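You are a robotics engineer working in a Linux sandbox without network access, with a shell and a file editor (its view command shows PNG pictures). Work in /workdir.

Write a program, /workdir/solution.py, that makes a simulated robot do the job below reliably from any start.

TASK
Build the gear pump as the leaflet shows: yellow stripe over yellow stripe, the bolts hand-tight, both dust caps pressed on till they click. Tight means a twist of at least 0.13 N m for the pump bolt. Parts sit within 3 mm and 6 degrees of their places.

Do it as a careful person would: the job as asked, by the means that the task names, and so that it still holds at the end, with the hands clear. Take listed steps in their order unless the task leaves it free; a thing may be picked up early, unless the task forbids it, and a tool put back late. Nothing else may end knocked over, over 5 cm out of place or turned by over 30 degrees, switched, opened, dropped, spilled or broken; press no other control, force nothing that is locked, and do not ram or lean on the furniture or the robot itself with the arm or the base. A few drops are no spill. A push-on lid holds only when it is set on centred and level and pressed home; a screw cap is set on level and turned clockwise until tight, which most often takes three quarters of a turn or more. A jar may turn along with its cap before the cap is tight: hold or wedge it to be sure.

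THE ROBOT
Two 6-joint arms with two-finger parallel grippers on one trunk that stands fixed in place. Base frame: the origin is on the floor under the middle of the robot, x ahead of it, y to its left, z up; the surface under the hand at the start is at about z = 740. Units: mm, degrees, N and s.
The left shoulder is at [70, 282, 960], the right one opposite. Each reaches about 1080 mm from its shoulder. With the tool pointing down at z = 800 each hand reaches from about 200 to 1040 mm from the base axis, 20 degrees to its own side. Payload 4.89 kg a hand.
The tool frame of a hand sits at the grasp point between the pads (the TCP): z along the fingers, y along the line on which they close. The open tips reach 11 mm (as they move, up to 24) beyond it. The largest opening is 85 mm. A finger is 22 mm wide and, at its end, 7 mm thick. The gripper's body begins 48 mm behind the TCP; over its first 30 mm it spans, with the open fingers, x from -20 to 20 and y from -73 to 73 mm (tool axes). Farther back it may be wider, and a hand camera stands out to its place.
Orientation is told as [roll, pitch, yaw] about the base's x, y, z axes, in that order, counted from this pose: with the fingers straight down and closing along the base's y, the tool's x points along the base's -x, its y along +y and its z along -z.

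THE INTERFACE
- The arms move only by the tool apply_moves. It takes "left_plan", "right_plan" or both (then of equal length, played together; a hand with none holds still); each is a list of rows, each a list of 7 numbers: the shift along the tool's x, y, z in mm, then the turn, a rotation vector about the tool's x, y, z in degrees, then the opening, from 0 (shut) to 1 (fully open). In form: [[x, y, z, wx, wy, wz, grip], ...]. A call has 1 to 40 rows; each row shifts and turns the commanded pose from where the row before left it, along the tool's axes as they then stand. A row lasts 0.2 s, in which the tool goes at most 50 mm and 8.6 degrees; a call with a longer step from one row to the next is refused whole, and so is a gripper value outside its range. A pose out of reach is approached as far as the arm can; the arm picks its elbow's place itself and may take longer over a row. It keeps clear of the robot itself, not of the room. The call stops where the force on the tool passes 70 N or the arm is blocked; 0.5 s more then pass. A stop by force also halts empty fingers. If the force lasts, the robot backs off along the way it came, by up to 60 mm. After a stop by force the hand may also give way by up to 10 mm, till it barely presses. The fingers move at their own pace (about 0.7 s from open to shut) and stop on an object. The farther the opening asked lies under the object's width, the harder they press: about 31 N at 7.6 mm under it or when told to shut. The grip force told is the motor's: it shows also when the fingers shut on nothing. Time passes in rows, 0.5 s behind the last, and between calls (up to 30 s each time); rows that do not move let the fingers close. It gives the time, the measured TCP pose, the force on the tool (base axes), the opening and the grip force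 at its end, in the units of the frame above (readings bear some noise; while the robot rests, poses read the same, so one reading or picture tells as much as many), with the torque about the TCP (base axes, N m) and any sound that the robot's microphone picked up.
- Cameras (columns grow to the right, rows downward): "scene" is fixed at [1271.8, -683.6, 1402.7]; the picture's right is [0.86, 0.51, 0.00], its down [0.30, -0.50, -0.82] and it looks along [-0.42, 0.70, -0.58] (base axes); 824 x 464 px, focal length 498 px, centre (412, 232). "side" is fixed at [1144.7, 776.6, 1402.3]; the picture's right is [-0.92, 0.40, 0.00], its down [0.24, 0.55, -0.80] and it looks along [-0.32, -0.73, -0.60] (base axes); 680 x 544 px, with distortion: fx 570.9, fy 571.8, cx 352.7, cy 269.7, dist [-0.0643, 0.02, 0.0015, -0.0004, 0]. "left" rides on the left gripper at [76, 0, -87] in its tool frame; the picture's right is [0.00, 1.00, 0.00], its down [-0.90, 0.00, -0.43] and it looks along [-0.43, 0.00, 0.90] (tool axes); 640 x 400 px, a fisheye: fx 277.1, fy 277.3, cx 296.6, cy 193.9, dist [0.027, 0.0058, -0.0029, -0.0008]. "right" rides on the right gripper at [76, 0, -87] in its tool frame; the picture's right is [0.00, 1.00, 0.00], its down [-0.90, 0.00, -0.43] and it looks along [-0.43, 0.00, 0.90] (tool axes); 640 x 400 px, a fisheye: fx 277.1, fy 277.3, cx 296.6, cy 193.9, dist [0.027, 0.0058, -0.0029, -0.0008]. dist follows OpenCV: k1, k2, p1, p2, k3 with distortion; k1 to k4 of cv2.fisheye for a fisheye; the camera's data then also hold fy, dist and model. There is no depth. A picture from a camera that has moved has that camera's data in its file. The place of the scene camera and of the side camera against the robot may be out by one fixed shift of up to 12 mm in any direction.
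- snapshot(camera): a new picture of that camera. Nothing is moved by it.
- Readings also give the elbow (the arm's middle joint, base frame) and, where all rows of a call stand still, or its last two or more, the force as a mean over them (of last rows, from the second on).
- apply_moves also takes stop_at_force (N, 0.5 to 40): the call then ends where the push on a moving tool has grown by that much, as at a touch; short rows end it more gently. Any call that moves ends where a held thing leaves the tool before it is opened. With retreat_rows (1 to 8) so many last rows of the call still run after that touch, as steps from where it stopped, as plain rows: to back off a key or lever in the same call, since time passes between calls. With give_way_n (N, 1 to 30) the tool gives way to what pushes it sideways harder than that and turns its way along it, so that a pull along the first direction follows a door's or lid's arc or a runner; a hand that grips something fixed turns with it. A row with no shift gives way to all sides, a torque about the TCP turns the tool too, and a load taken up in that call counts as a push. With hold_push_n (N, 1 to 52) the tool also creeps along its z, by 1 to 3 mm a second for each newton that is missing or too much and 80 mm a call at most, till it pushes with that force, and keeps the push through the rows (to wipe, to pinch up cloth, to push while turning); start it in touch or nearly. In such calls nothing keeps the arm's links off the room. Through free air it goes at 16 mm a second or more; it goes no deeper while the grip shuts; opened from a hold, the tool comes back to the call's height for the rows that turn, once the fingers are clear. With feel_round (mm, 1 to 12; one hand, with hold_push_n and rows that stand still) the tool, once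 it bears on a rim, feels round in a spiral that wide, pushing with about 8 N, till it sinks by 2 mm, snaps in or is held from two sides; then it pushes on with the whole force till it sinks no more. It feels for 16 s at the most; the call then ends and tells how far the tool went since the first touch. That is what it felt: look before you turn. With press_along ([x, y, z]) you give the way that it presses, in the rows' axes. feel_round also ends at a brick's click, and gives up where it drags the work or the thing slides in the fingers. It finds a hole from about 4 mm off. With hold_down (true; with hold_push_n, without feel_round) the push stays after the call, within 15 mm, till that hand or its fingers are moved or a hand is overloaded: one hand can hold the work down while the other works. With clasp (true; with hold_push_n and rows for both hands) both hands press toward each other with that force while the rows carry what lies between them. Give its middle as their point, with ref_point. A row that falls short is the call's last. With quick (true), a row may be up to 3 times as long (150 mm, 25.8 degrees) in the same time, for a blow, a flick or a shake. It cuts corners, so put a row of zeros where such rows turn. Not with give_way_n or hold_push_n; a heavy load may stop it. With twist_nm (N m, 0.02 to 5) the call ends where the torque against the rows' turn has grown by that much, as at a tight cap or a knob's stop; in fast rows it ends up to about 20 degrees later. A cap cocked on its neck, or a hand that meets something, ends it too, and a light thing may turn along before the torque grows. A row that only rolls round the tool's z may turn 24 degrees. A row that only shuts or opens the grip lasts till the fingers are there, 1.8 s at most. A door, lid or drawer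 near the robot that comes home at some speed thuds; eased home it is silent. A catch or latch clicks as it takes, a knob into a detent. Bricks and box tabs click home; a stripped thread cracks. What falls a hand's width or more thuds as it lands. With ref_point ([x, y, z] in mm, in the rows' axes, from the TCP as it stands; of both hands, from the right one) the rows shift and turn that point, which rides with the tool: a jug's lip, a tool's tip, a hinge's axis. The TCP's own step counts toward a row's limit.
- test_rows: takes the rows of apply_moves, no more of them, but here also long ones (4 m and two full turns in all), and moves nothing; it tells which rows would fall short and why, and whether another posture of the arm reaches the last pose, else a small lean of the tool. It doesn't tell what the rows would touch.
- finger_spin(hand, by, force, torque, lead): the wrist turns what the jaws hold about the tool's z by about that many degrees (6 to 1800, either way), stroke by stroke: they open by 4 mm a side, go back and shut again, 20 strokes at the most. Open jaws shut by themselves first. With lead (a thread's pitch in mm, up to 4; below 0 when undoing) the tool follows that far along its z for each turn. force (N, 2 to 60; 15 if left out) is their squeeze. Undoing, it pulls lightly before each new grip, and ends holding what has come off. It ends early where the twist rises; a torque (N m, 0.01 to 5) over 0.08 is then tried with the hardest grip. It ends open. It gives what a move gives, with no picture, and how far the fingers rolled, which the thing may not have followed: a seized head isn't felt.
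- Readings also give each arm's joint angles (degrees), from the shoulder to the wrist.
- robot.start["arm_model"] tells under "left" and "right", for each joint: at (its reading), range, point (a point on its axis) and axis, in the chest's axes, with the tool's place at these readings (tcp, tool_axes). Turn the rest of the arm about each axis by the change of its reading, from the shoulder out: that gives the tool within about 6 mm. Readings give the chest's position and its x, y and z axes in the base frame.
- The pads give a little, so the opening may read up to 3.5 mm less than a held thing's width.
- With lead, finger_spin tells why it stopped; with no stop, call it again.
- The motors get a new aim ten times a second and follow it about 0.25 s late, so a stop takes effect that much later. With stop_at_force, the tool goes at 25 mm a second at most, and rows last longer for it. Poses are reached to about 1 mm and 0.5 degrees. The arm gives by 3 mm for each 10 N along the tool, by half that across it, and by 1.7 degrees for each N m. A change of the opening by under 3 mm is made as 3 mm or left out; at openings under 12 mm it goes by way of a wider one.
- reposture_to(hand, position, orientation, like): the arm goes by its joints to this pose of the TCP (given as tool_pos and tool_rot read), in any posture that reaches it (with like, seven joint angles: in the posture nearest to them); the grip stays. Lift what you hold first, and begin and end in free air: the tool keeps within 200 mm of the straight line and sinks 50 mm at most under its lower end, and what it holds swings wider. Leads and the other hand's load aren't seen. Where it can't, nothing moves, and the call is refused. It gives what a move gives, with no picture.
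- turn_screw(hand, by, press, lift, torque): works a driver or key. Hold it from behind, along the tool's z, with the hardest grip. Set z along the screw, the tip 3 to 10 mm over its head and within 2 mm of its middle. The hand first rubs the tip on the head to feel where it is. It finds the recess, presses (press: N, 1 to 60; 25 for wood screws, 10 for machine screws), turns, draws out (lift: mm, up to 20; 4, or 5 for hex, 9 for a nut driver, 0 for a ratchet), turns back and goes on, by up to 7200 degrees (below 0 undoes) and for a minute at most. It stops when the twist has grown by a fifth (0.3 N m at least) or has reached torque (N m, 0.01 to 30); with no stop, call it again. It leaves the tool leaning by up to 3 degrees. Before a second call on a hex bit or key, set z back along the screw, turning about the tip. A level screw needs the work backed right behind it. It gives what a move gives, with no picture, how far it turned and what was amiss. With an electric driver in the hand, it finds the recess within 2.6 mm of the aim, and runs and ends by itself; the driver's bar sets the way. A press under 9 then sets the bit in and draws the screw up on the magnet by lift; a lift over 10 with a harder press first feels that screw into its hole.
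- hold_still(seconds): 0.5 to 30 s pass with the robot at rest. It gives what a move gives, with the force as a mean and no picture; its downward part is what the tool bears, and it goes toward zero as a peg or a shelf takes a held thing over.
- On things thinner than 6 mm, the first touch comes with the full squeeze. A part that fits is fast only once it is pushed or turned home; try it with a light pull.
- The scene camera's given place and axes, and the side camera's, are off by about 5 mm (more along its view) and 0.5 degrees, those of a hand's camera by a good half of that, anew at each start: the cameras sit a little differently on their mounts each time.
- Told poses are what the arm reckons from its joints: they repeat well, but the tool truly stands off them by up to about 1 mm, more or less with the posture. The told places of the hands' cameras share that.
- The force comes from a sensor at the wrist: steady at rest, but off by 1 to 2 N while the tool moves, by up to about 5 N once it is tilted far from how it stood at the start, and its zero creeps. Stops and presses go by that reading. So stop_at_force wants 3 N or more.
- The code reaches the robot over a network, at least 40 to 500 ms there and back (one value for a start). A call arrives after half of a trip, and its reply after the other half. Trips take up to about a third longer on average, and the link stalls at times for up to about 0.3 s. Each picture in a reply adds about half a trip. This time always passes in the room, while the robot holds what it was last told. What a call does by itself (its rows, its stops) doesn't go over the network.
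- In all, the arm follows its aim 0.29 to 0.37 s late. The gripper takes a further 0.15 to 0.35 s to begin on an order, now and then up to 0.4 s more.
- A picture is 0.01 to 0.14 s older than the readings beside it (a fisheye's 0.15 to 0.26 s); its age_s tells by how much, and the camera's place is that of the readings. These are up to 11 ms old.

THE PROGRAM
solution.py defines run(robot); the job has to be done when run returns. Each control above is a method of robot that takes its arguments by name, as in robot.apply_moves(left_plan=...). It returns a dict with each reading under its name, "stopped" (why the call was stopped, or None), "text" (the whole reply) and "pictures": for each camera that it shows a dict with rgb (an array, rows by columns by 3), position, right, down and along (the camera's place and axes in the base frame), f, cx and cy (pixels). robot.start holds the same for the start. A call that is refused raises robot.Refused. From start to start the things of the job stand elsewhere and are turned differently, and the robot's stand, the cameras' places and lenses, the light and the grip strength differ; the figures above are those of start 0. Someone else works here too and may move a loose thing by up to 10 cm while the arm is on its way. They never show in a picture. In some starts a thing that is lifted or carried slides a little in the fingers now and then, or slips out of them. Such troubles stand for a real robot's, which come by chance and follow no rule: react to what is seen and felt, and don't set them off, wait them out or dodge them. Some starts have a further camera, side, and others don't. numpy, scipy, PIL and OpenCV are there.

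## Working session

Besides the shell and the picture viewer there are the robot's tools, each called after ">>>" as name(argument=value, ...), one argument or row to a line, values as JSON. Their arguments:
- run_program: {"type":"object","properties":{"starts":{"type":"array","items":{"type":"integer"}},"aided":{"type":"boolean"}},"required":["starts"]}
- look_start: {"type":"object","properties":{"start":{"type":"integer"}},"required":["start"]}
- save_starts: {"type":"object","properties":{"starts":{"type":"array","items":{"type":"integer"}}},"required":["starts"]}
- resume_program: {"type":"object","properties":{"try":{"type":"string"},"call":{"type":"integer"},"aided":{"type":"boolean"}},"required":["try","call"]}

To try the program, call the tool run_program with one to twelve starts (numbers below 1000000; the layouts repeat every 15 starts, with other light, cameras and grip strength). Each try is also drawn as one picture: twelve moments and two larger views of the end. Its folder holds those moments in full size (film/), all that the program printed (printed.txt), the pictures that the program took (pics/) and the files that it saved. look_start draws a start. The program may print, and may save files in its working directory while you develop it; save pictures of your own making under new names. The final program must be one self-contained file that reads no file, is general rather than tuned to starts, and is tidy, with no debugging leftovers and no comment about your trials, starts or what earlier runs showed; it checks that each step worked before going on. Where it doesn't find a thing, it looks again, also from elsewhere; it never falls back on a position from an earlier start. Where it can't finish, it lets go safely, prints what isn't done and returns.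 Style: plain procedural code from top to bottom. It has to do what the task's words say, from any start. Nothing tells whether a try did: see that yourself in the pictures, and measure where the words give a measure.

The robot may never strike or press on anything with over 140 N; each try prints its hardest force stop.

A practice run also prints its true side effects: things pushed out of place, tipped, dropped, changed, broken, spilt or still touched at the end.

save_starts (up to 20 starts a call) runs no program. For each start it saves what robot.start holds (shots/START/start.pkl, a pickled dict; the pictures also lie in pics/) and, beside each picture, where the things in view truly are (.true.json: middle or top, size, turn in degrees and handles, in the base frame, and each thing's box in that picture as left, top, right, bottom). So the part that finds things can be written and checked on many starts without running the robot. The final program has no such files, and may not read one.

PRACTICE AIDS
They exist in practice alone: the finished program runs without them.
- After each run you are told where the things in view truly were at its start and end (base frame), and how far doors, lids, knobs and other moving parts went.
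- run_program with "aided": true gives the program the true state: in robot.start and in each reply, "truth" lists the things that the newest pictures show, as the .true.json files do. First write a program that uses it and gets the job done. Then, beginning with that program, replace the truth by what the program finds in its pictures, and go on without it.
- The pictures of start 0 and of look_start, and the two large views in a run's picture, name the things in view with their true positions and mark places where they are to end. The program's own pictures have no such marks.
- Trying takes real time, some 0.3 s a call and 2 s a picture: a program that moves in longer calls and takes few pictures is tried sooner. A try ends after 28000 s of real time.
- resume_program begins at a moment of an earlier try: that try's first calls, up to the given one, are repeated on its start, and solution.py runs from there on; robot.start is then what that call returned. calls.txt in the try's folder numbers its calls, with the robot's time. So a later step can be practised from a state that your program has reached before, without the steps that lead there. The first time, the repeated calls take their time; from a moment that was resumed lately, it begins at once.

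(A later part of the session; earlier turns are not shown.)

>>> run_program(
  starts=[0,2,5,6,7,8,9,10,11,13],
  aided=true,
)

```text
start 0: the program ran to its end; ended at 1702 s after 645 calls; force stops 0; side effects: none; picture: runs/017_start0/film.png
truly, at the start (base frame, mm): bronze bushing middle [739.0, -76.0, 750.0], turned -115.0 degrees; bronze bushing middle [863.0, -404.0, 750.0], turned 4.0 degrees; bronze bushing middle [977.0, -185.0, 750.0], turned 53.0 degrees; bronze bushing middle [686.0, -258.0, 750.0], turned 57.0 degrees; dowel pin middle [750.0, -181.0, 799.0], turned 90.0 degrees; dowel pin middle [750.0, -141.0, 799.0], turned 90.0 degrees; drive gear middle [740.0, 52.0, 790.0], turned 132.0 degrees; idler gear middle [750.0, -231.0, 813.0], turned 90.0 degrees; wear plate middle [841.0, -288.0, 753.0], turned 89.0 degrees; gear housing middle [950.0, 172.0, 751.0], turned 123.0 degrees; pump cover middle [940.0, 342.0, 761.0], turned 95.0 degrees; blue dust cap middle [628.0, 307.0, 749.0], turned -109.0 degrees; red dust cap middle [758.0, -11.0, 749.0], turned -148.0 degrees; pump bolt middle [680.0, 207.0, 747.0], turned -177.0 degrees; pump bolt middle [852.0, 314.0, 747.0], turned -1.0 degrees; pump bolt middle [971.0, 54.0, 747.0], turned -9.0 degrees
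truly, at the end (base frame, mm): bronze bushing middle [860.0, -15.0, 800.0], turned -98.0 degrees; bronze bushing middle [860.0, 16.0, 800.0], turned 20.0 degrees; bronze bushing middle [860.0, 16.0, 842.0], turned 83.0 degrees; bronze bushing middle [859.0, -15.0, 842.0], turned 140.0 degrees; dowel pin middle [860.0, 46.0, 815.0], turned -97.0 degrees; dowel pin middle [860.0, -46.0, 815.0], turned -86.0 degrees; drive gear middle [859.0, -16.0, 804.0], turned 118.0 degrees; idler gear middle [859.0, 16.0, 823.0], turned 75.0 degrees; wear plate middle [860.0, 0.0, 806.0], turned 90.0 degrees; gear housing middle [860.0, 0.0, 821.0], turned 90.0 degrees; pump cover middle [860.0, 1.0, 854.0], turned 90.0 degrees; blue dust cap middle [628.0, 307.0, 749.0], turned -109.0 degrees; red dust cap middle [758.0, -11.0, 749.0], turned -148.0 degrees; pump bolt middle [879.0, -42.0, 834.0], turned 91.0 degrees; pump bolt middle [879.0, 42.0, 834.0], turned 148.0 degrees; pump bolt middle [1071.0, 150.0, 748.0], turned 126.0 degrees
Trying again: the hand is caught
Trying again: the hand is caught
Trying again: the arm was stopped on its way
Trying again: the arm was stopped on its way
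Trying again: no grip on the bolt
Trying again: no grip on the bolt
Trying again: no grip on the bolt
Trying again: no grip on the bolt
Trying again: no grip on the bolt
Trying again: no grip on the bolt
Trying again: no grip on the bolt
Trying again: no grip on the bolt
Trying again: no grip on the bolt
Trying again: no grip on the bolt
Trying again: no grip on the bolt
Trying again: no grip on the bolt
Stopped: too many attempts
Not done: bolt, red cap, blue cap

start 2: the program ran to its end; ended at 1655 s after 593 calls; force stops 0; side effects: none; picture: runs/017_start2/film.png
truly, at the start (base frame, mm): bronze bushing middle [662.0, -75.0, 750.0], turned 160.0 degrees; bronze bushing middle [952.0, -58.0, 750.0], turned -50.0 degrees; bronze bushing middle [653.0, 231.0, 750.0], turned -148.0 degrees; bronze bushing middle [848.0, 49.0, 750.0], turned -133.0 degrees; dowel pin middle [950.0, 81.0, 799.0], turned -90.0 degrees; dowel pin middle [950.0, 41.0, 799.0], turned -90.0 degrees; drive gear middle [710.0, 338.0, 790.0], turned 172.0 degrees; idler gear middle [950.0, 131.0, 813.0], turned -90.0 degrees; wear plate middle [863.0, 196.0, 753.0], turned -89.0 degrees; gear housing middle [684.0, -244.0, 751.0], turned 122.0 degrees; pump cover middle [1009.0, -453.0, 761.0], turned 117.0 degrees; blue dust cap middle [859.0, -333.0, 749.0], turned -137.0 degrees; red dust cap middle [797.0, -326.0, 749.0], turned 92.0 degrees; pump bolt middle [871.0, -1.0, 747.0], turned 91.0 degrees; pump bolt middle [821.0, -260.0, 747.0], turned -94.0 degrees; pump bolt middle [791.0, -418.0, 747.0], turned 174.0 degrees
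truly, at the end (base frame, mm): bronze bushing middle [840.0, -116.0, 800.0], turned -125.0 degrees; bronze bushing middle [840.0, -116.0, 842.0], turned -13.0 degrees; bronze bushing middle [840.0, -85.0, 800.0], turned -91.0 degrees; bronze bushing middle [840.0, -86.0, 842.0], turned -72.0 degrees; dowel pin middle [840.0, -146.0, 815.0], turned -57.0 degrees; dowel pin middle [840.0, -54.0, 815.0], turned -61.0 degrees; drive gear middle [840.0, -85.0, 804.0], turned -161.0 degrees; idler gear middle [840.0, -116.0, 823.0], turned -109.0 degrees; wear plate middle [840.0, -100.0, 806.0], turned -90.0 degrees; gear housing middle [840.0, -100.0, 821.0], turned 90.0 degrees; pump cover middle [841.0, -101.0, 854.0], turned -90.0 degrees; blue dust cap middle [856.0, -101.0, 870.0], turned -144.0 degrees; red dust cap middle [826.0, -101.0, 870.0], turned 107.0 degrees; pump bolt middle [859.0, -142.0, 834.0], turned 52.0 degrees; pump bolt middle [821.0, -142.0, 834.0], turned -151.0 degrees; pump bolt middle [821.0, -58.0, 834.0], turned 123.0 degrees
The pump is built.

start 5: the program ran to its end; ended at 2605 s after 1098 calls; force stops 0; side effects: pressed on pump table with the arm or base; picture: runs/017_start5/film.png
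truly, at the start (base frame, mm): bronze bushing middle [707.0, 183.0, 750.0], turned -150.0 degrees; bronze bushing middle [719.0, 229.0, 750.0], turned 76.0 degrees; bronze bushing middle [1045.0, 178.0, 750.0], turned 108.0 degrees; bronze bushing middle [888.0, 295.0, 750.0], turned 32.0 degrees; dowel pin middle [950.0, 281.0, 799.0], turned -90.0 degrees; dowel pin middle [950.0, 241.0, 799.0], turned -90.0 degrees; drive gear middle [762.0, 292.0, 790.0], turned -165.0 degrees; idler gear middle [950.0, 331.0, 813.0], turned -90.0 degrees; wear plate middle [862.0, 390.0, 753.0], turned -90.0 degrees; gear housing middle [827.0, -92.0, 751.0], turned 36.0 degrees; pump cover middle [1119.0, -302.0, 761.0], turned -157.0 degrees; blue dust cap middle [664.0, -92.0, 749.0], turned -21.0 degrees; red dust cap middle [848.0, -196.0, 749.0], turned -21.0 degrees; pump bolt middle [841.0, 196.0, 752.0], turned 142.0 degrees; pump bolt middle [924.0, 165.0, 747.0], turned 49.0 degrees; pump bolt middle [706.0, -5.0, 748.0], turned 59.0 degrees
truly, at the end (base frame, mm): bronze bushing middle [840.0, 116.0, 800.0], turned -134.0 degrees; bronze bushing middle [840.0, 84.0, 800.0], turned -119.0 degrees; bronze bushing middle [839.0, 85.0, 842.0], turned 12.0 degrees; bronze bushing middle [840.0, 116.0, 842.0], turned -59.0 degrees; dowel pin middle [840.0, 54.0, 815.0], turned -101.0 degrees; dowel pin middle [840.0, 146.0, 815.0], turned -112.0 degrees; drive gear middle [840.0, 116.0, 804.0], turned -143.0 degrees; idler gear middle [840.0, 85.0, 823.0], turned -123.0 degrees; wear plate middle [840.0, 100.0, 806.0], turned -90.0 degrees; gear housing middle [840.0, 100.0, 821.0], turned -91.0 degrees; pump cover middle [839.0, 100.0, 854.0], turned -90.0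 degrees; blue dust cap middle [664.0, -92.0, 749.0], turned -21.0 degrees; red dust cap middle [848.0, -196.0, 749.0], turned -21.0 degrees; pump bolt middle [859.0, 58.0, 834.0], turned 124.0 degrees; pump bolt middle [821.0, 58.0, 834.0], turned 144.0 degrees; pump bolt middle [821.0, 142.0, 834.0], turned 134.0 degrees
Trying again: no grip on the bolt
Trying again: no grip on the bolt
Trying again: no grip on the bolt
Trying again: the bolt does not go in
Trying again: the bolt does not go in
Trying again: the bolt does not go in
Trying again: the bolt does not go in
Trying again: the bolt does not go in
Trying again: the bolt does not go in
Trying again: no grip on the bolt
Trying again: no grip on the bolt
Trying again: no grip on the bolt
Trying again: no grip on the bolt
Trying again: no grip on the bolt
Trying again: no grip on the bolt
Trying again: no grip on the bolt
Trying again: no grip on the bolt
Trying again: no grip on the bolt
Trying again: no grip on the bolt
Trying again: no grip on the bolt
Trying again: no grip on the bolt
Trying again: no grip on the bolt
Trying again: no grip on the bolt
Stopped: too many attempts
Not done: bolt, red cap, blue cap

start 6: the program ran to its end; ended at 1138 s after 533 calls; force stops 0; side effects: none; picture: runs/017_start6/film.png
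truly, at the start (base frame, mm): bronze bushing middle [612.0, -270.0, 750.0], turned 121.0 degrees; bronze bushing middle [935.0, -238.0, 750.0], turned -169.0 degrees; bronze bushing middle [686.0, -256.0, 750.0], turned -173.0 degrees; bronze bushing middle [742.0, -68.0, 750.0], turned -171.0 degrees; dowel pin middle [750.0, -181.0, 799.0], turned 90.0 degrees; dowel pin middle [750.0, -141.0, 799.0], turned 90.0 degrees; drive gear middle [698.0, -149.0, 790.0], turned 71.0 degrees; idler gear middle [750.0, -231.0, 813.0], turned 90.0 degrees; wear plate middle [838.0, -290.0, 753.0], turned 90.0 degrees; gear housing middle [1053.0, -93.0, 751.0], turned -27.0 degrees; pump cover middle [865.0, 383.0, 761.0], turned 80.0 degrees; blue dust cap middle [732.0, -24.0, 749.0], turned 123.0 degrees; red dust cap middle [716.0, 240.0, 749.0], turned -109.0 degrees; pump bolt middle [940.0, 98.0, 747.0], turned -156.0 degrees; pump bolt middle [686.0, 50.0, 747.0], turned 169.0 degrees; pump bolt middle [1025.0, 253.0, 747.0], turned 53.0 degrees
truly, at the end (base frame, mm): bronze bushing middle [860.0, 16.0, 800.0], turned 65.0 degrees; bronze bushing middle [861.0, 16.0, 842.0], turned -154.0 degrees; bronze bushing middle [860.0, -15.0, 842.0], turned -91.0 degrees; bronze bushing middle [860.0, -15.0, 800.0], turned -3.0 degrees; dowel pin middle [860.0, -46.0, 815.0], turned 88.0 degrees; dowel pin middle [860.0, 46.0, 815.0], turned -19.0 degrees; drive gear middle [860.0, -15.0, 804.0], turned 20.0 degrees; idler gear middle [860.0, 16.0, 823.0], turned 68.0 degrees; wear plate middle [860.0, 0.0, 806.0], turned 90.0 degrees; gear housing middle [860.0, 0.0, 821.0], turned -90.0 degrees; pump cover middle [861.0, 0.0, 854.0], turned 90.0 degrees; blue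 dust cap middle [732.0, -24.0, 749.0], turned 123.0 degrees; red dust cap middle [716.0, 240.0, 749.0], turned -109.0 degrees; pump bolt middle [940.0, 98.0, 747.0], turned -156.0 degrees; pump bolt middle [879.0, -42.0, 835.0], turned -73.0 degrees; pump bolt middle [1025.0, 253.0, 747.0], turned 53.0 degrees
Stopped: too many attempts
Not done: bolt, bolt, bolt, bolt, red cap, blue cap

start 7: the program ran to its end; ended at 2210 s after 1190 calls; force stops 0; side effects: none; picture: runs/017_start7/film.png
truly, at the start (base frame, mm): bronze bushing middle [658.0, -216.0, 750.0], turned -32.0 degrees; bronze bushing middle [752.0, -165.0, 750.0], turned -18.0 degrees; bronze bushing middle [691.0, -162.0, 750.0], turned 4.0 degrees; bronze bushing middle [863.0, -234.0, 750.0], turned 175.0 degrees; dowel pin middle [750.0, -281.0, 799.0], turned 90.0 degrees; dowel pin middle [750.0, -241.0, 799.0], turned 90.0 degrees; drive gear middle [917.0, -184.0, 790.0], turned 29.0 degrees; idler gear middle [750.0, -331.0, 813.0], turned 90.0 degrees; wear plate middle [838.0, -389.0, 753.0], turned 86.0 degrees; gear housing middle [981.0, 1.0, 751.0], turned 139.0 degrees; pump cover middle [903.0, 193.0, 761.0], turned -59.0 degrees; blue dust cap middle [925.0, 100.0, 749.0], turned -111.0 degrees; red dust cap middle [688.0, 150.0, 749.0], turned -18.0 degrees; pump bolt middle [938.0, -268.0, 747.0], turned -5.0 degrees; pump bolt middle [782.0, -60.0, 747.0], turned 124.0 degrees; pump bolt middle [689.0, -66.0, 747.0], turned 57.0 degrees
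truly, at the end (base frame, mm): bronze bushing middle [860.0, -84.0, 842.0], turned -123.0 degrees; bronze bushing middle [860.0, -84.0, 800.0], turned -167.0 degrees; bronze bushing middle [860.0, -115.0, 800.0], turned -38.0 degrees; bronze bushing middle [861.0, -115.0, 842.0], turned 175.0 degrees; dowel pin middle [860.0, -54.0, 815.0], turned -95.0 degrees; dowel pin middle [860.0, -146.0, 815.0], turned -88.0 degrees; drive gear middle [861.0, -115.0, 804.0], turned 53.0 degrees; idler gear middle [860.0, -84.0, 823.0], turned 75.0 degrees; wear plate middle [860.0, -100.0, 806.0], turned 91.0 degrees; gear housing middle [860.0, -100.0, 821.0], turned 90.0 degrees; pump cover middle [865.0, 179.0, 769.0], turned -136.0 degrees; blue dust cap middle [925.0, 100.0, 749.0], turned -111.0 degrees; red dust cap middle [688.0, 150.0, 749.0], turned -18.0 degrees; pump bolt middle [938.0, -268.0, 747.0], turned -5.0 degrees; pump bolt middle [782.0, -60.0, 747.0], turned 124.0 degrees; pump bolt middle [689.0, -66.0, 747.0], turned 57.0 degrees
Trying again: the arm was stopped on its way
Trying again: no cover is to be seen
Trying again: no cover is to be seen
Trying again: no cover is to be seen
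Trying again: no cover is to be seen
Trying again: no cover is to be seen
Trying again: no cover is to be seen
Trying again: no cover is to be seen
Trying again: no cover is to be seen
Trying again: no cover is to be seen
Trying again: no cover is to be seen
Trying again: no cover is to be seen
Trying again: no cover is to be seen
Trying again: no cover is to be seen
Stopped: too many attempts
Not done: cover, bolt, bolt, bolt, bolt, red cap, blue cap

start 8: the program ran to its end; ended at 1384 s after 561 calls; force stops 0; side effects: none; picture: runs/017_start8/film.png
truly, at the start (base frame, mm): bronze bushing middle [791.0, -154.0, 750.0], turned 46.0 degrees; bronze bushing middle [689.0, -204.0, 750.0], turned -35.0 degrees; bronze bushing middle [1005.0, -158.0, 750.0], turned -70.0 degrees; bronze bushing middle [604.0, -339.0, 750.0], turned -23.0 degrees; dowel pin middle [750.0, -281.0, 799.0], turned 90.0 degrees; dowel pin middle [750.0, -241.0, 799.0], turned 90.0 degrees; drive gear middle [894.0, -250.0, 790.0], turned -96.0 degrees; idler gear middle [750.0, -331.0, 813.0], turned 90.0 degrees; wear plate middle [838.0, -390.0, 753.0], turned 90.0 degrees; gear housing middle [1008.0, -71.0, 751.0], turned 153.0 degrees; pump cover middle [806.0, 302.0, 761.0], turned 132.0 degrees; blue dust cap middle [879.0, 49.0, 749.0], turned 152.0 degrees; red dust cap middle [719.0, 214.0, 749.0], turned -154.0 degrees; pump bolt middle [768.0, -102.0, 747.0], turned -95.0 degrees; pump bolt middle [877.0, 104.0, 747.0], turned 60.0 degrees; pump bolt middle [705.0, 30.0, 747.0], turned 152.0 degrees
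truly, at the end (base frame, mm): bronze bushing middle [860.0, -85.0, 842.0], turned 135.0 degrees; bronze bushing middle [860.0, -85.0, 800.0], turned 85.0 degrees; bronze bushing middle [860.0, -116.0, 842.0], turned -12.0 degrees; bronze bushing middle [860.0, -116.0, 800.0], turned -20.0 degrees; dowel pin middle [860.0, -54.0, 815.0], turned -91.0 degrees; dowel pin middle [860.0, -146.0, 815.0], turned -90.0 degrees; drive gear middle [860.0, -116.0, 804.0], turned -88.0 degrees; idler gear middle [860.0, -85.0, 823.0], turned 74.0 degrees; wear plate middle [860.0, -100.0, 806.0], turned 90.0 degrees; gear housing middle [860.0, -100.0, 821.0], turned -90.0 degrees; pump cover middle [860.0, -100.0, 854.0], turned 90.0 degrees; blue dust cap middle [879.0, 49.0, 749.0], turned 152.0 degrees; red dust cap middle [719.0, 214.0, 749.0], turned -154.0 degrees; pump bolt middle [768.0, -102.0, 747.0], turned -95.0 degrees; pump bolt middle [841.0, -58.0, 835.0], turned 0.0 degrees; pump bolt middle [879.0, -142.0, 834.0], turned 121.0 degrees
Trying again: the hand is caught
Stopped: too many attempts
Not done: bolt, bolt, bolt, red cap, blue cap

start 9: the program ran to its end; ended at 1239 s after 547 calls; force stops 0; side effects: none; picture: runs/017_start9/film.png
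truly, at the start (base frame, mm): bronze bushing middle [844.0, -91.0, 750.0], turned -172.0 degrees; bronze bushing middle [983.0, -18.0, 750.0], turned 48.0 degrees; bronze bushing middle [599.0, -189.0, 750.0], turned -130.0 degrees; bronze bushing middle [908.0, -103.0, 750.0], turned 59.0 degrees; dowel pin middle [750.0, -131.0, 799.0], turned 90.0 degrees; dowel pin middle [750.0, -91.0, 799.0], turned 90.0 degrees; drive gear middle [851.0, -337.0, 790.0], turned 85.0 degrees; idler gear middle [750.0, -181.0, 813.0], turned 90.0 degrees; wear plate middle [836.0, -232.0, 753.0], turned 94.0 degrees; gear housing middle [986.0, 205.0, 751.0], turned 129.0 degrees; pump cover middle [868.0, 247.0, 761.0], turned -80.0 degrees; blue dust cap middle [699.0, 167.0, 749.0], turned 44.0 degrees; red dust cap middle [707.0, 255.0, 749.0], turned 23.0 degrees; pump bolt middle [878.0, 350.0, 747.0], turned 96.0 degrees; pump bolt middle [681.0, 354.0, 747.0], turned 122.0 degrees; pump bolt middle [994.0, 418.0, 747.0], turned 51.0 degrees
truly, at the end (base frame, mm): bronze bushing middle [860.0, 65.0, 800.0], turned 163.0 degrees; bronze bushing middle [860.0, 65.0, 842.0], turned 78.0 degrees; bronze bushing middle [860.0, 35.0, 800.0], turned 156.0 degrees; bronze bushing middle [860.0, 35.0, 842.0], turned 67.0 degrees; dowel pin middle [860.0, 96.0, 815.0], turned 87.0 degrees; dowel pin middle [860.0, 4.0, 815.0], turned 113.0 degrees; drive gear middle [860.0, 35.0, 804.0], turned 93.0 degrees; idler gear middle [860.0, 65.0, 823.0], turned 103.0 degrees; wear plate middle [860.0, 50.0, 806.0], turned 90.0 degrees; gear housing middle [860.0, 51.0, 821.0], turned 90.0 degrees; pump cover middle [860.0, 51.0, 854.0], turned 90.0 degrees; blue dust cap middle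 [699.0, 167.0, 749.0], turned 44.0 degrees; red dust cap middle [707.0, 255.0, 749.0], turned 23.0 degrees; pump bolt middle [878.0, 350.0, 747.0], turned 96.0 degrees; pump bolt middle [681.0, 354.0, 747.0], turned 122.0 degrees; pump bolt middle [879.0, 8.0, 835.0], turned -131.0 degrees
Trying again: the hand is caught
Trying again: the hand is caught
Stopped: too many attempts
Not done: bolt, bolt, bolt, bolt, red cap, blue cap

start 10: the program ran to its end; ended at 1778 s after 606 calls; force stops 0; side effects: none; picture: runs/017_start10/film.png
truly, at the start (base frame, mm): bronze bushing middle [587.0, 274.0, 750.0], turned -6.0 degrees; bronze bushing middle [964.0, 185.0, 750.0], turned 91.0 degrees; bronze bushing middle [844.0, 269.0, 750.0], turned 71.0 degrees; bronze bushing middle [646.0, 171.0, 750.0], turned 153.0 degrees; dowel pin middle [950.0, 281.0, 799.0], turned -90.0 degrees; dowel pin middle [950.0, 241.0, 799.0], turned -90.0 degrees; drive gear middle [744.0, 237.0, 790.0], turned -23.0 degrees; idler gear middle [950.0, 331.0, 813.0], turned -90.0 degrees; wear plate middle [862.0, 390.0, 753.0], turned -90.0 degrees; gear housing middle [651.0, -37.0, 751.0], turned 53.0 degrees; pump cover middle [775.0, -218.0, 761.0], turned -36.0 degrees; blue dust cap middle [982.0, 82.0, 749.0], turned -76.0 degrees; red dust cap middle [802.0, -108.0, 749.0], turned 0.0 degrees; pump bolt middle [1015.0, -122.0, 747.0], turned 96.0 degrees; pump bolt middle [1017.0, -361.0, 747.0], turned -73.0 degrees; pump bolt middle [894.0, -244.0, 747.0], turned 40.0 degrees
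truly, at the end (base frame, mm): bronze bushing middle [840.0, 115.0, 800.0], turned 42.0 degrees; bronze bushing middle [840.0, 84.0, 842.0], turned -51.0 degrees; bronze bushing middle [841.0, 115.0, 842.0], turned 78.0 degrees; bronze bushing middle [840.0, 84.0, 800.0], turned -145.0 degrees; dowel pin middle [840.0, 54.0, 815.0], turned -100.0 degrees; dowel pin middle [840.0, 146.0, 815.0], turned -110.0 degrees; drive gear middle [840.0, 115.0, 804.0], turned -1.0 degrees; idler gear middle [840.0, 84.0, 823.0], turned -122.0 degrees; wear plate middle [840.0, 100.0, 806.0], turned -90.0 degrees; gear housing middle [840.0, 99.0, 821.0], turned 90.0 degrees; pump cover middle [841.0, 99.0, 854.0], turned -90.0 degrees; blue dust cap middle [856.0, 99.0, 870.0], turned 13.0 degrees; red dust cap middle [826.0, 99.0, 870.0], turned 112.0 degrees; pump bolt middle [859.0, 142.0, 834.0], turned 30.0 degrees; pump bolt middle [859.0, 58.0, 834.0], turned -114.0 degrees; pump bolt middle [821.0, 142.0, 834.0], turned 116.0 degrees
Trying again: the arm was stopped on its way
The pump is built.

start 11: the program ran to its end; ended at 2724 s after 1462 calls; force stops 0; side effects: none; picture: runs/017_start11/film.png
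truly, at the start (base frame, mm): bronze bushing middle [905.0, -125.0, 750.0], turned 75.0 degrees; bronze bushing middle [770.0, -17.0, 750.0], turned -22.0 degrees; bronze bushing middle [1035.0, -103.0, 750.0], turned 11.0 degrees; bronze bushing middle [665.0, -67.0, 750.0], turned 13.0 degrees; dowel pin middle [750.0, -181.0, 799.0], turned 90.0 degrees; dowel pin middle [750.0, -141.0, 799.0], turned 90.0 degrees; drive gear middle [845.0, -155.0, 790.0], turned 92.0 degrees; idler gear middle [750.0, -231.0, 813.0], turned 90.0 degrees; wear plate middle [835.0, -294.0, 753.0], turned 90.0 degrees; gear housing middle [969.0, 223.0, 751.0], turned 80.0 degrees; pump cover middle [1032.0, 42.0, 761.0], turned 93.0 degrees; blue dust cap middle [833.0, 158.0, 749.0], turned -52.0 degrees; red dust cap middle [896.0, 271.0, 749.0], turned -100.0 degrees; pump bolt middle [996.0, 442.0, 747.0], turned 115.0 degrees; pump bolt middle [727.0, 190.0, 747.0], turned 136.0 degrees; pump bolt middle [686.0, 219.0, 747.0], turned 175.0 degrees
truly, at the end (base frame, mm): bronze bushing middle [860.0, -15.0, 842.0], turned 82.0 degrees; bronze bushing middle [860.0, -15.0, 800.0], turned -45.0 degrees; bronze bushing middle [1210.0, -307.0, 750.0], turned 144.0 degrees; bronze bushing middle [860.0, 15.0, 800.0], turned 105.0 degrees; dowel pin middle [860.0, 45.0, 815.0], turned -89.0 degrees; dowel pin middle [860.0, -47.0, 815.0], turned -90.0 degrees; drive gear middle [860.0, -15.0, 804.0], turned 90.0 degrees; idler gear middle [860.0, 15.0, 823.0], turned 68.0 degrees; wear plate middle [860.0, -1.0, 806.0], turned 90.0 degrees; gear housing middle [860.0, -1.0, 821.0], turned -90.0 degrees; pump cover middle [670.0, 399.0, 761.0], turned 0.0 degrees; blue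 dust cap middle [833.0, 158.0, 749.0], turned -52.0 degrees; red dust cap middle [896.0, 271.0, 749.0], turned -100.0 degrees; pump bolt middle [996.0, 442.0, 747.0], turned 115.0 degrees; pump bolt middle [727.0, 190.0, 747.0], turned 136.0 degrees; pump bolt middle [686.0, 219.0, 747.0], turned 175.0 degrees
Trying again: the arm was stopped on its way
Trying again: no bushing is to be seen
Trying again: no bushing is to be seen
Trying again: no bushing is to be seen
Trying again: no bushing is to be seen
Trying again: no bushing is to be seen
Trying again: no bushing is to be seen
Trying again: no bushing is to be seen
Trying again: no bushing is to be seen
Trying again: no place to look from
Trying again: no bushing is to be seen
Trying again: no bushing is to be seen
Trying again: no place to look from
Trying again: no bushing is to be seen
Stopped: too many attempts
Not done: bushing, cover, bolt, bolt, bolt, bolt, red cap, blue cap

start 13: the program ran to its end; ended at 1701 s after 590 calls; force stops 0; side effects: none; picture: runs/017_start13/film.png
truly, at the start (base frame, mm): bronze bushing middle [774.0, 321.0, 750.0], turned -161.0 degrees; bronze bushing middle [810.0, 244.0, 750.0], turned -59.0 degrees; bronze bushing middle [753.0, 212.0, 750.0], turned 160.0 degrees; bronze bushing middle [706.0, 128.0, 750.0], turned -166.0 degrees; dowel pin middle [950.0, 281.0, 799.0], turned -90.0 degrees; dowel pin middle [950.0, 241.0, 799.0], turned -90.0 degrees; drive gear middle [626.0, 166.0, 790.0], turned 102.0 degrees; idler gear middle [950.0, 331.0, 813.0], turned -90.0 degrees; wear plate middle [864.0, 398.0, 753.0], turned -93.0 degrees; gear housing middle [663.0, 5.0, 751.0], turned 95.0 degrees; pump cover middle [1025.0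, -333.0, 761.0], turned -94.0 degrees; blue dust cap middle [735.0, 1.0, 749.0], turned 97.0 degrees; red dust cap middle [759.0, -364.0, 749.0], turned -133.0 degrees; pump bolt middle [822.0, -127.0, 747.0], turned -55.0 degrees; pump bolt middle [829.0, -50.0, 747.0], turned -97.0 degrees; pump bolt middle [864.0, -381.0, 747.0], turned -77.0 degrees
truly, at the end (base frame, mm): bronze bushing middle [840.0, 85.0, 842.0], turned -28.0 degrees; bronze bushing middle [840.0, 115.0, 842.0], turned -107.0 degrees; dowel pin middle [840.0, 54.0, 815.0], turned -93.0 degrees; dowel pin middle [840.0, 146.0, 815.0], turned -111.0 degrees; drive gear middle [840.0, 116.0, 804.0], turned 156.0 degrees; idler gear middle [840.0, 85.0, 823.0], turned -132.0 degrees; wear plate middle [840.0, 100.0, 806.0], turned -90.0 degrees; gear housing middle [840.0, 101.0, 821.0], turned -90.0 degrees; pump cover middle [841.0, 100.0, 854.0], turned -90.0 degrees; blue dust cap middle [856.0, 100.0, 870.0], turned 126.0 degrees; red dust cap middle [826.0, 100.0, 870.0], turned 99.0 degrees; pump bolt middle [859.0, 58.0, 834.0], turned -91.0 degrees; pump bolt middle [859.0, 142.0, 834.0], turned 159.0 degrees; pump bolt middle [821.0, 58.0, 834.0], turned 174.0 degrees; pump bolt middle [821.0, 142.0, 834.0], turned 79.0 degrees
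The pump is built.
```

```bash
cd /workdir; ls; wc -l src/*.py tools/*.py; cat dev.json
```

```text
build.py
data
dev.json
old
pics
runs
shots
solution.py
src
start0
tools
view
    24 src/00_head.py
    81 src/05_kit.py
   148 src/10_geometry.py
   147 src/15_arm.py
   148 src/20_motion.py
   168 src/30_camera.py
   117 src/35_finding.py
   260 src/40_survey.py
   225 src/50_grips.py
   266 src/60_handling.py
   130 src/70_run.py
    26 tools/dev.py
   123 tools/devhooks.py
    51 tools/exp_common.py
    60 tools/geo.py
    56 tools/lib0.py
    37 tools/meas1.py
    11 tools/meas2.py
    22 tools/meas3.py
    21 tools/meas4.py
    17 tools/sheet.py
    12 tools/summ.py
    10 tools/t1.py
    45 tools/t10.py
    23 tools/t11.py
    33 tools/t12.py
    33 tools/t13.py
    15 tools/t14.py
    27 tools/t2.py
     3 tools/t3.py
    17 tools/t4.py
    12 tools/t5.py
    11 tools/t6.py
    17 tools/t7.py
    11 tools/t8.py
    10 tools/t9.py
    11 tools/vs.py
  2428 total
{}
```

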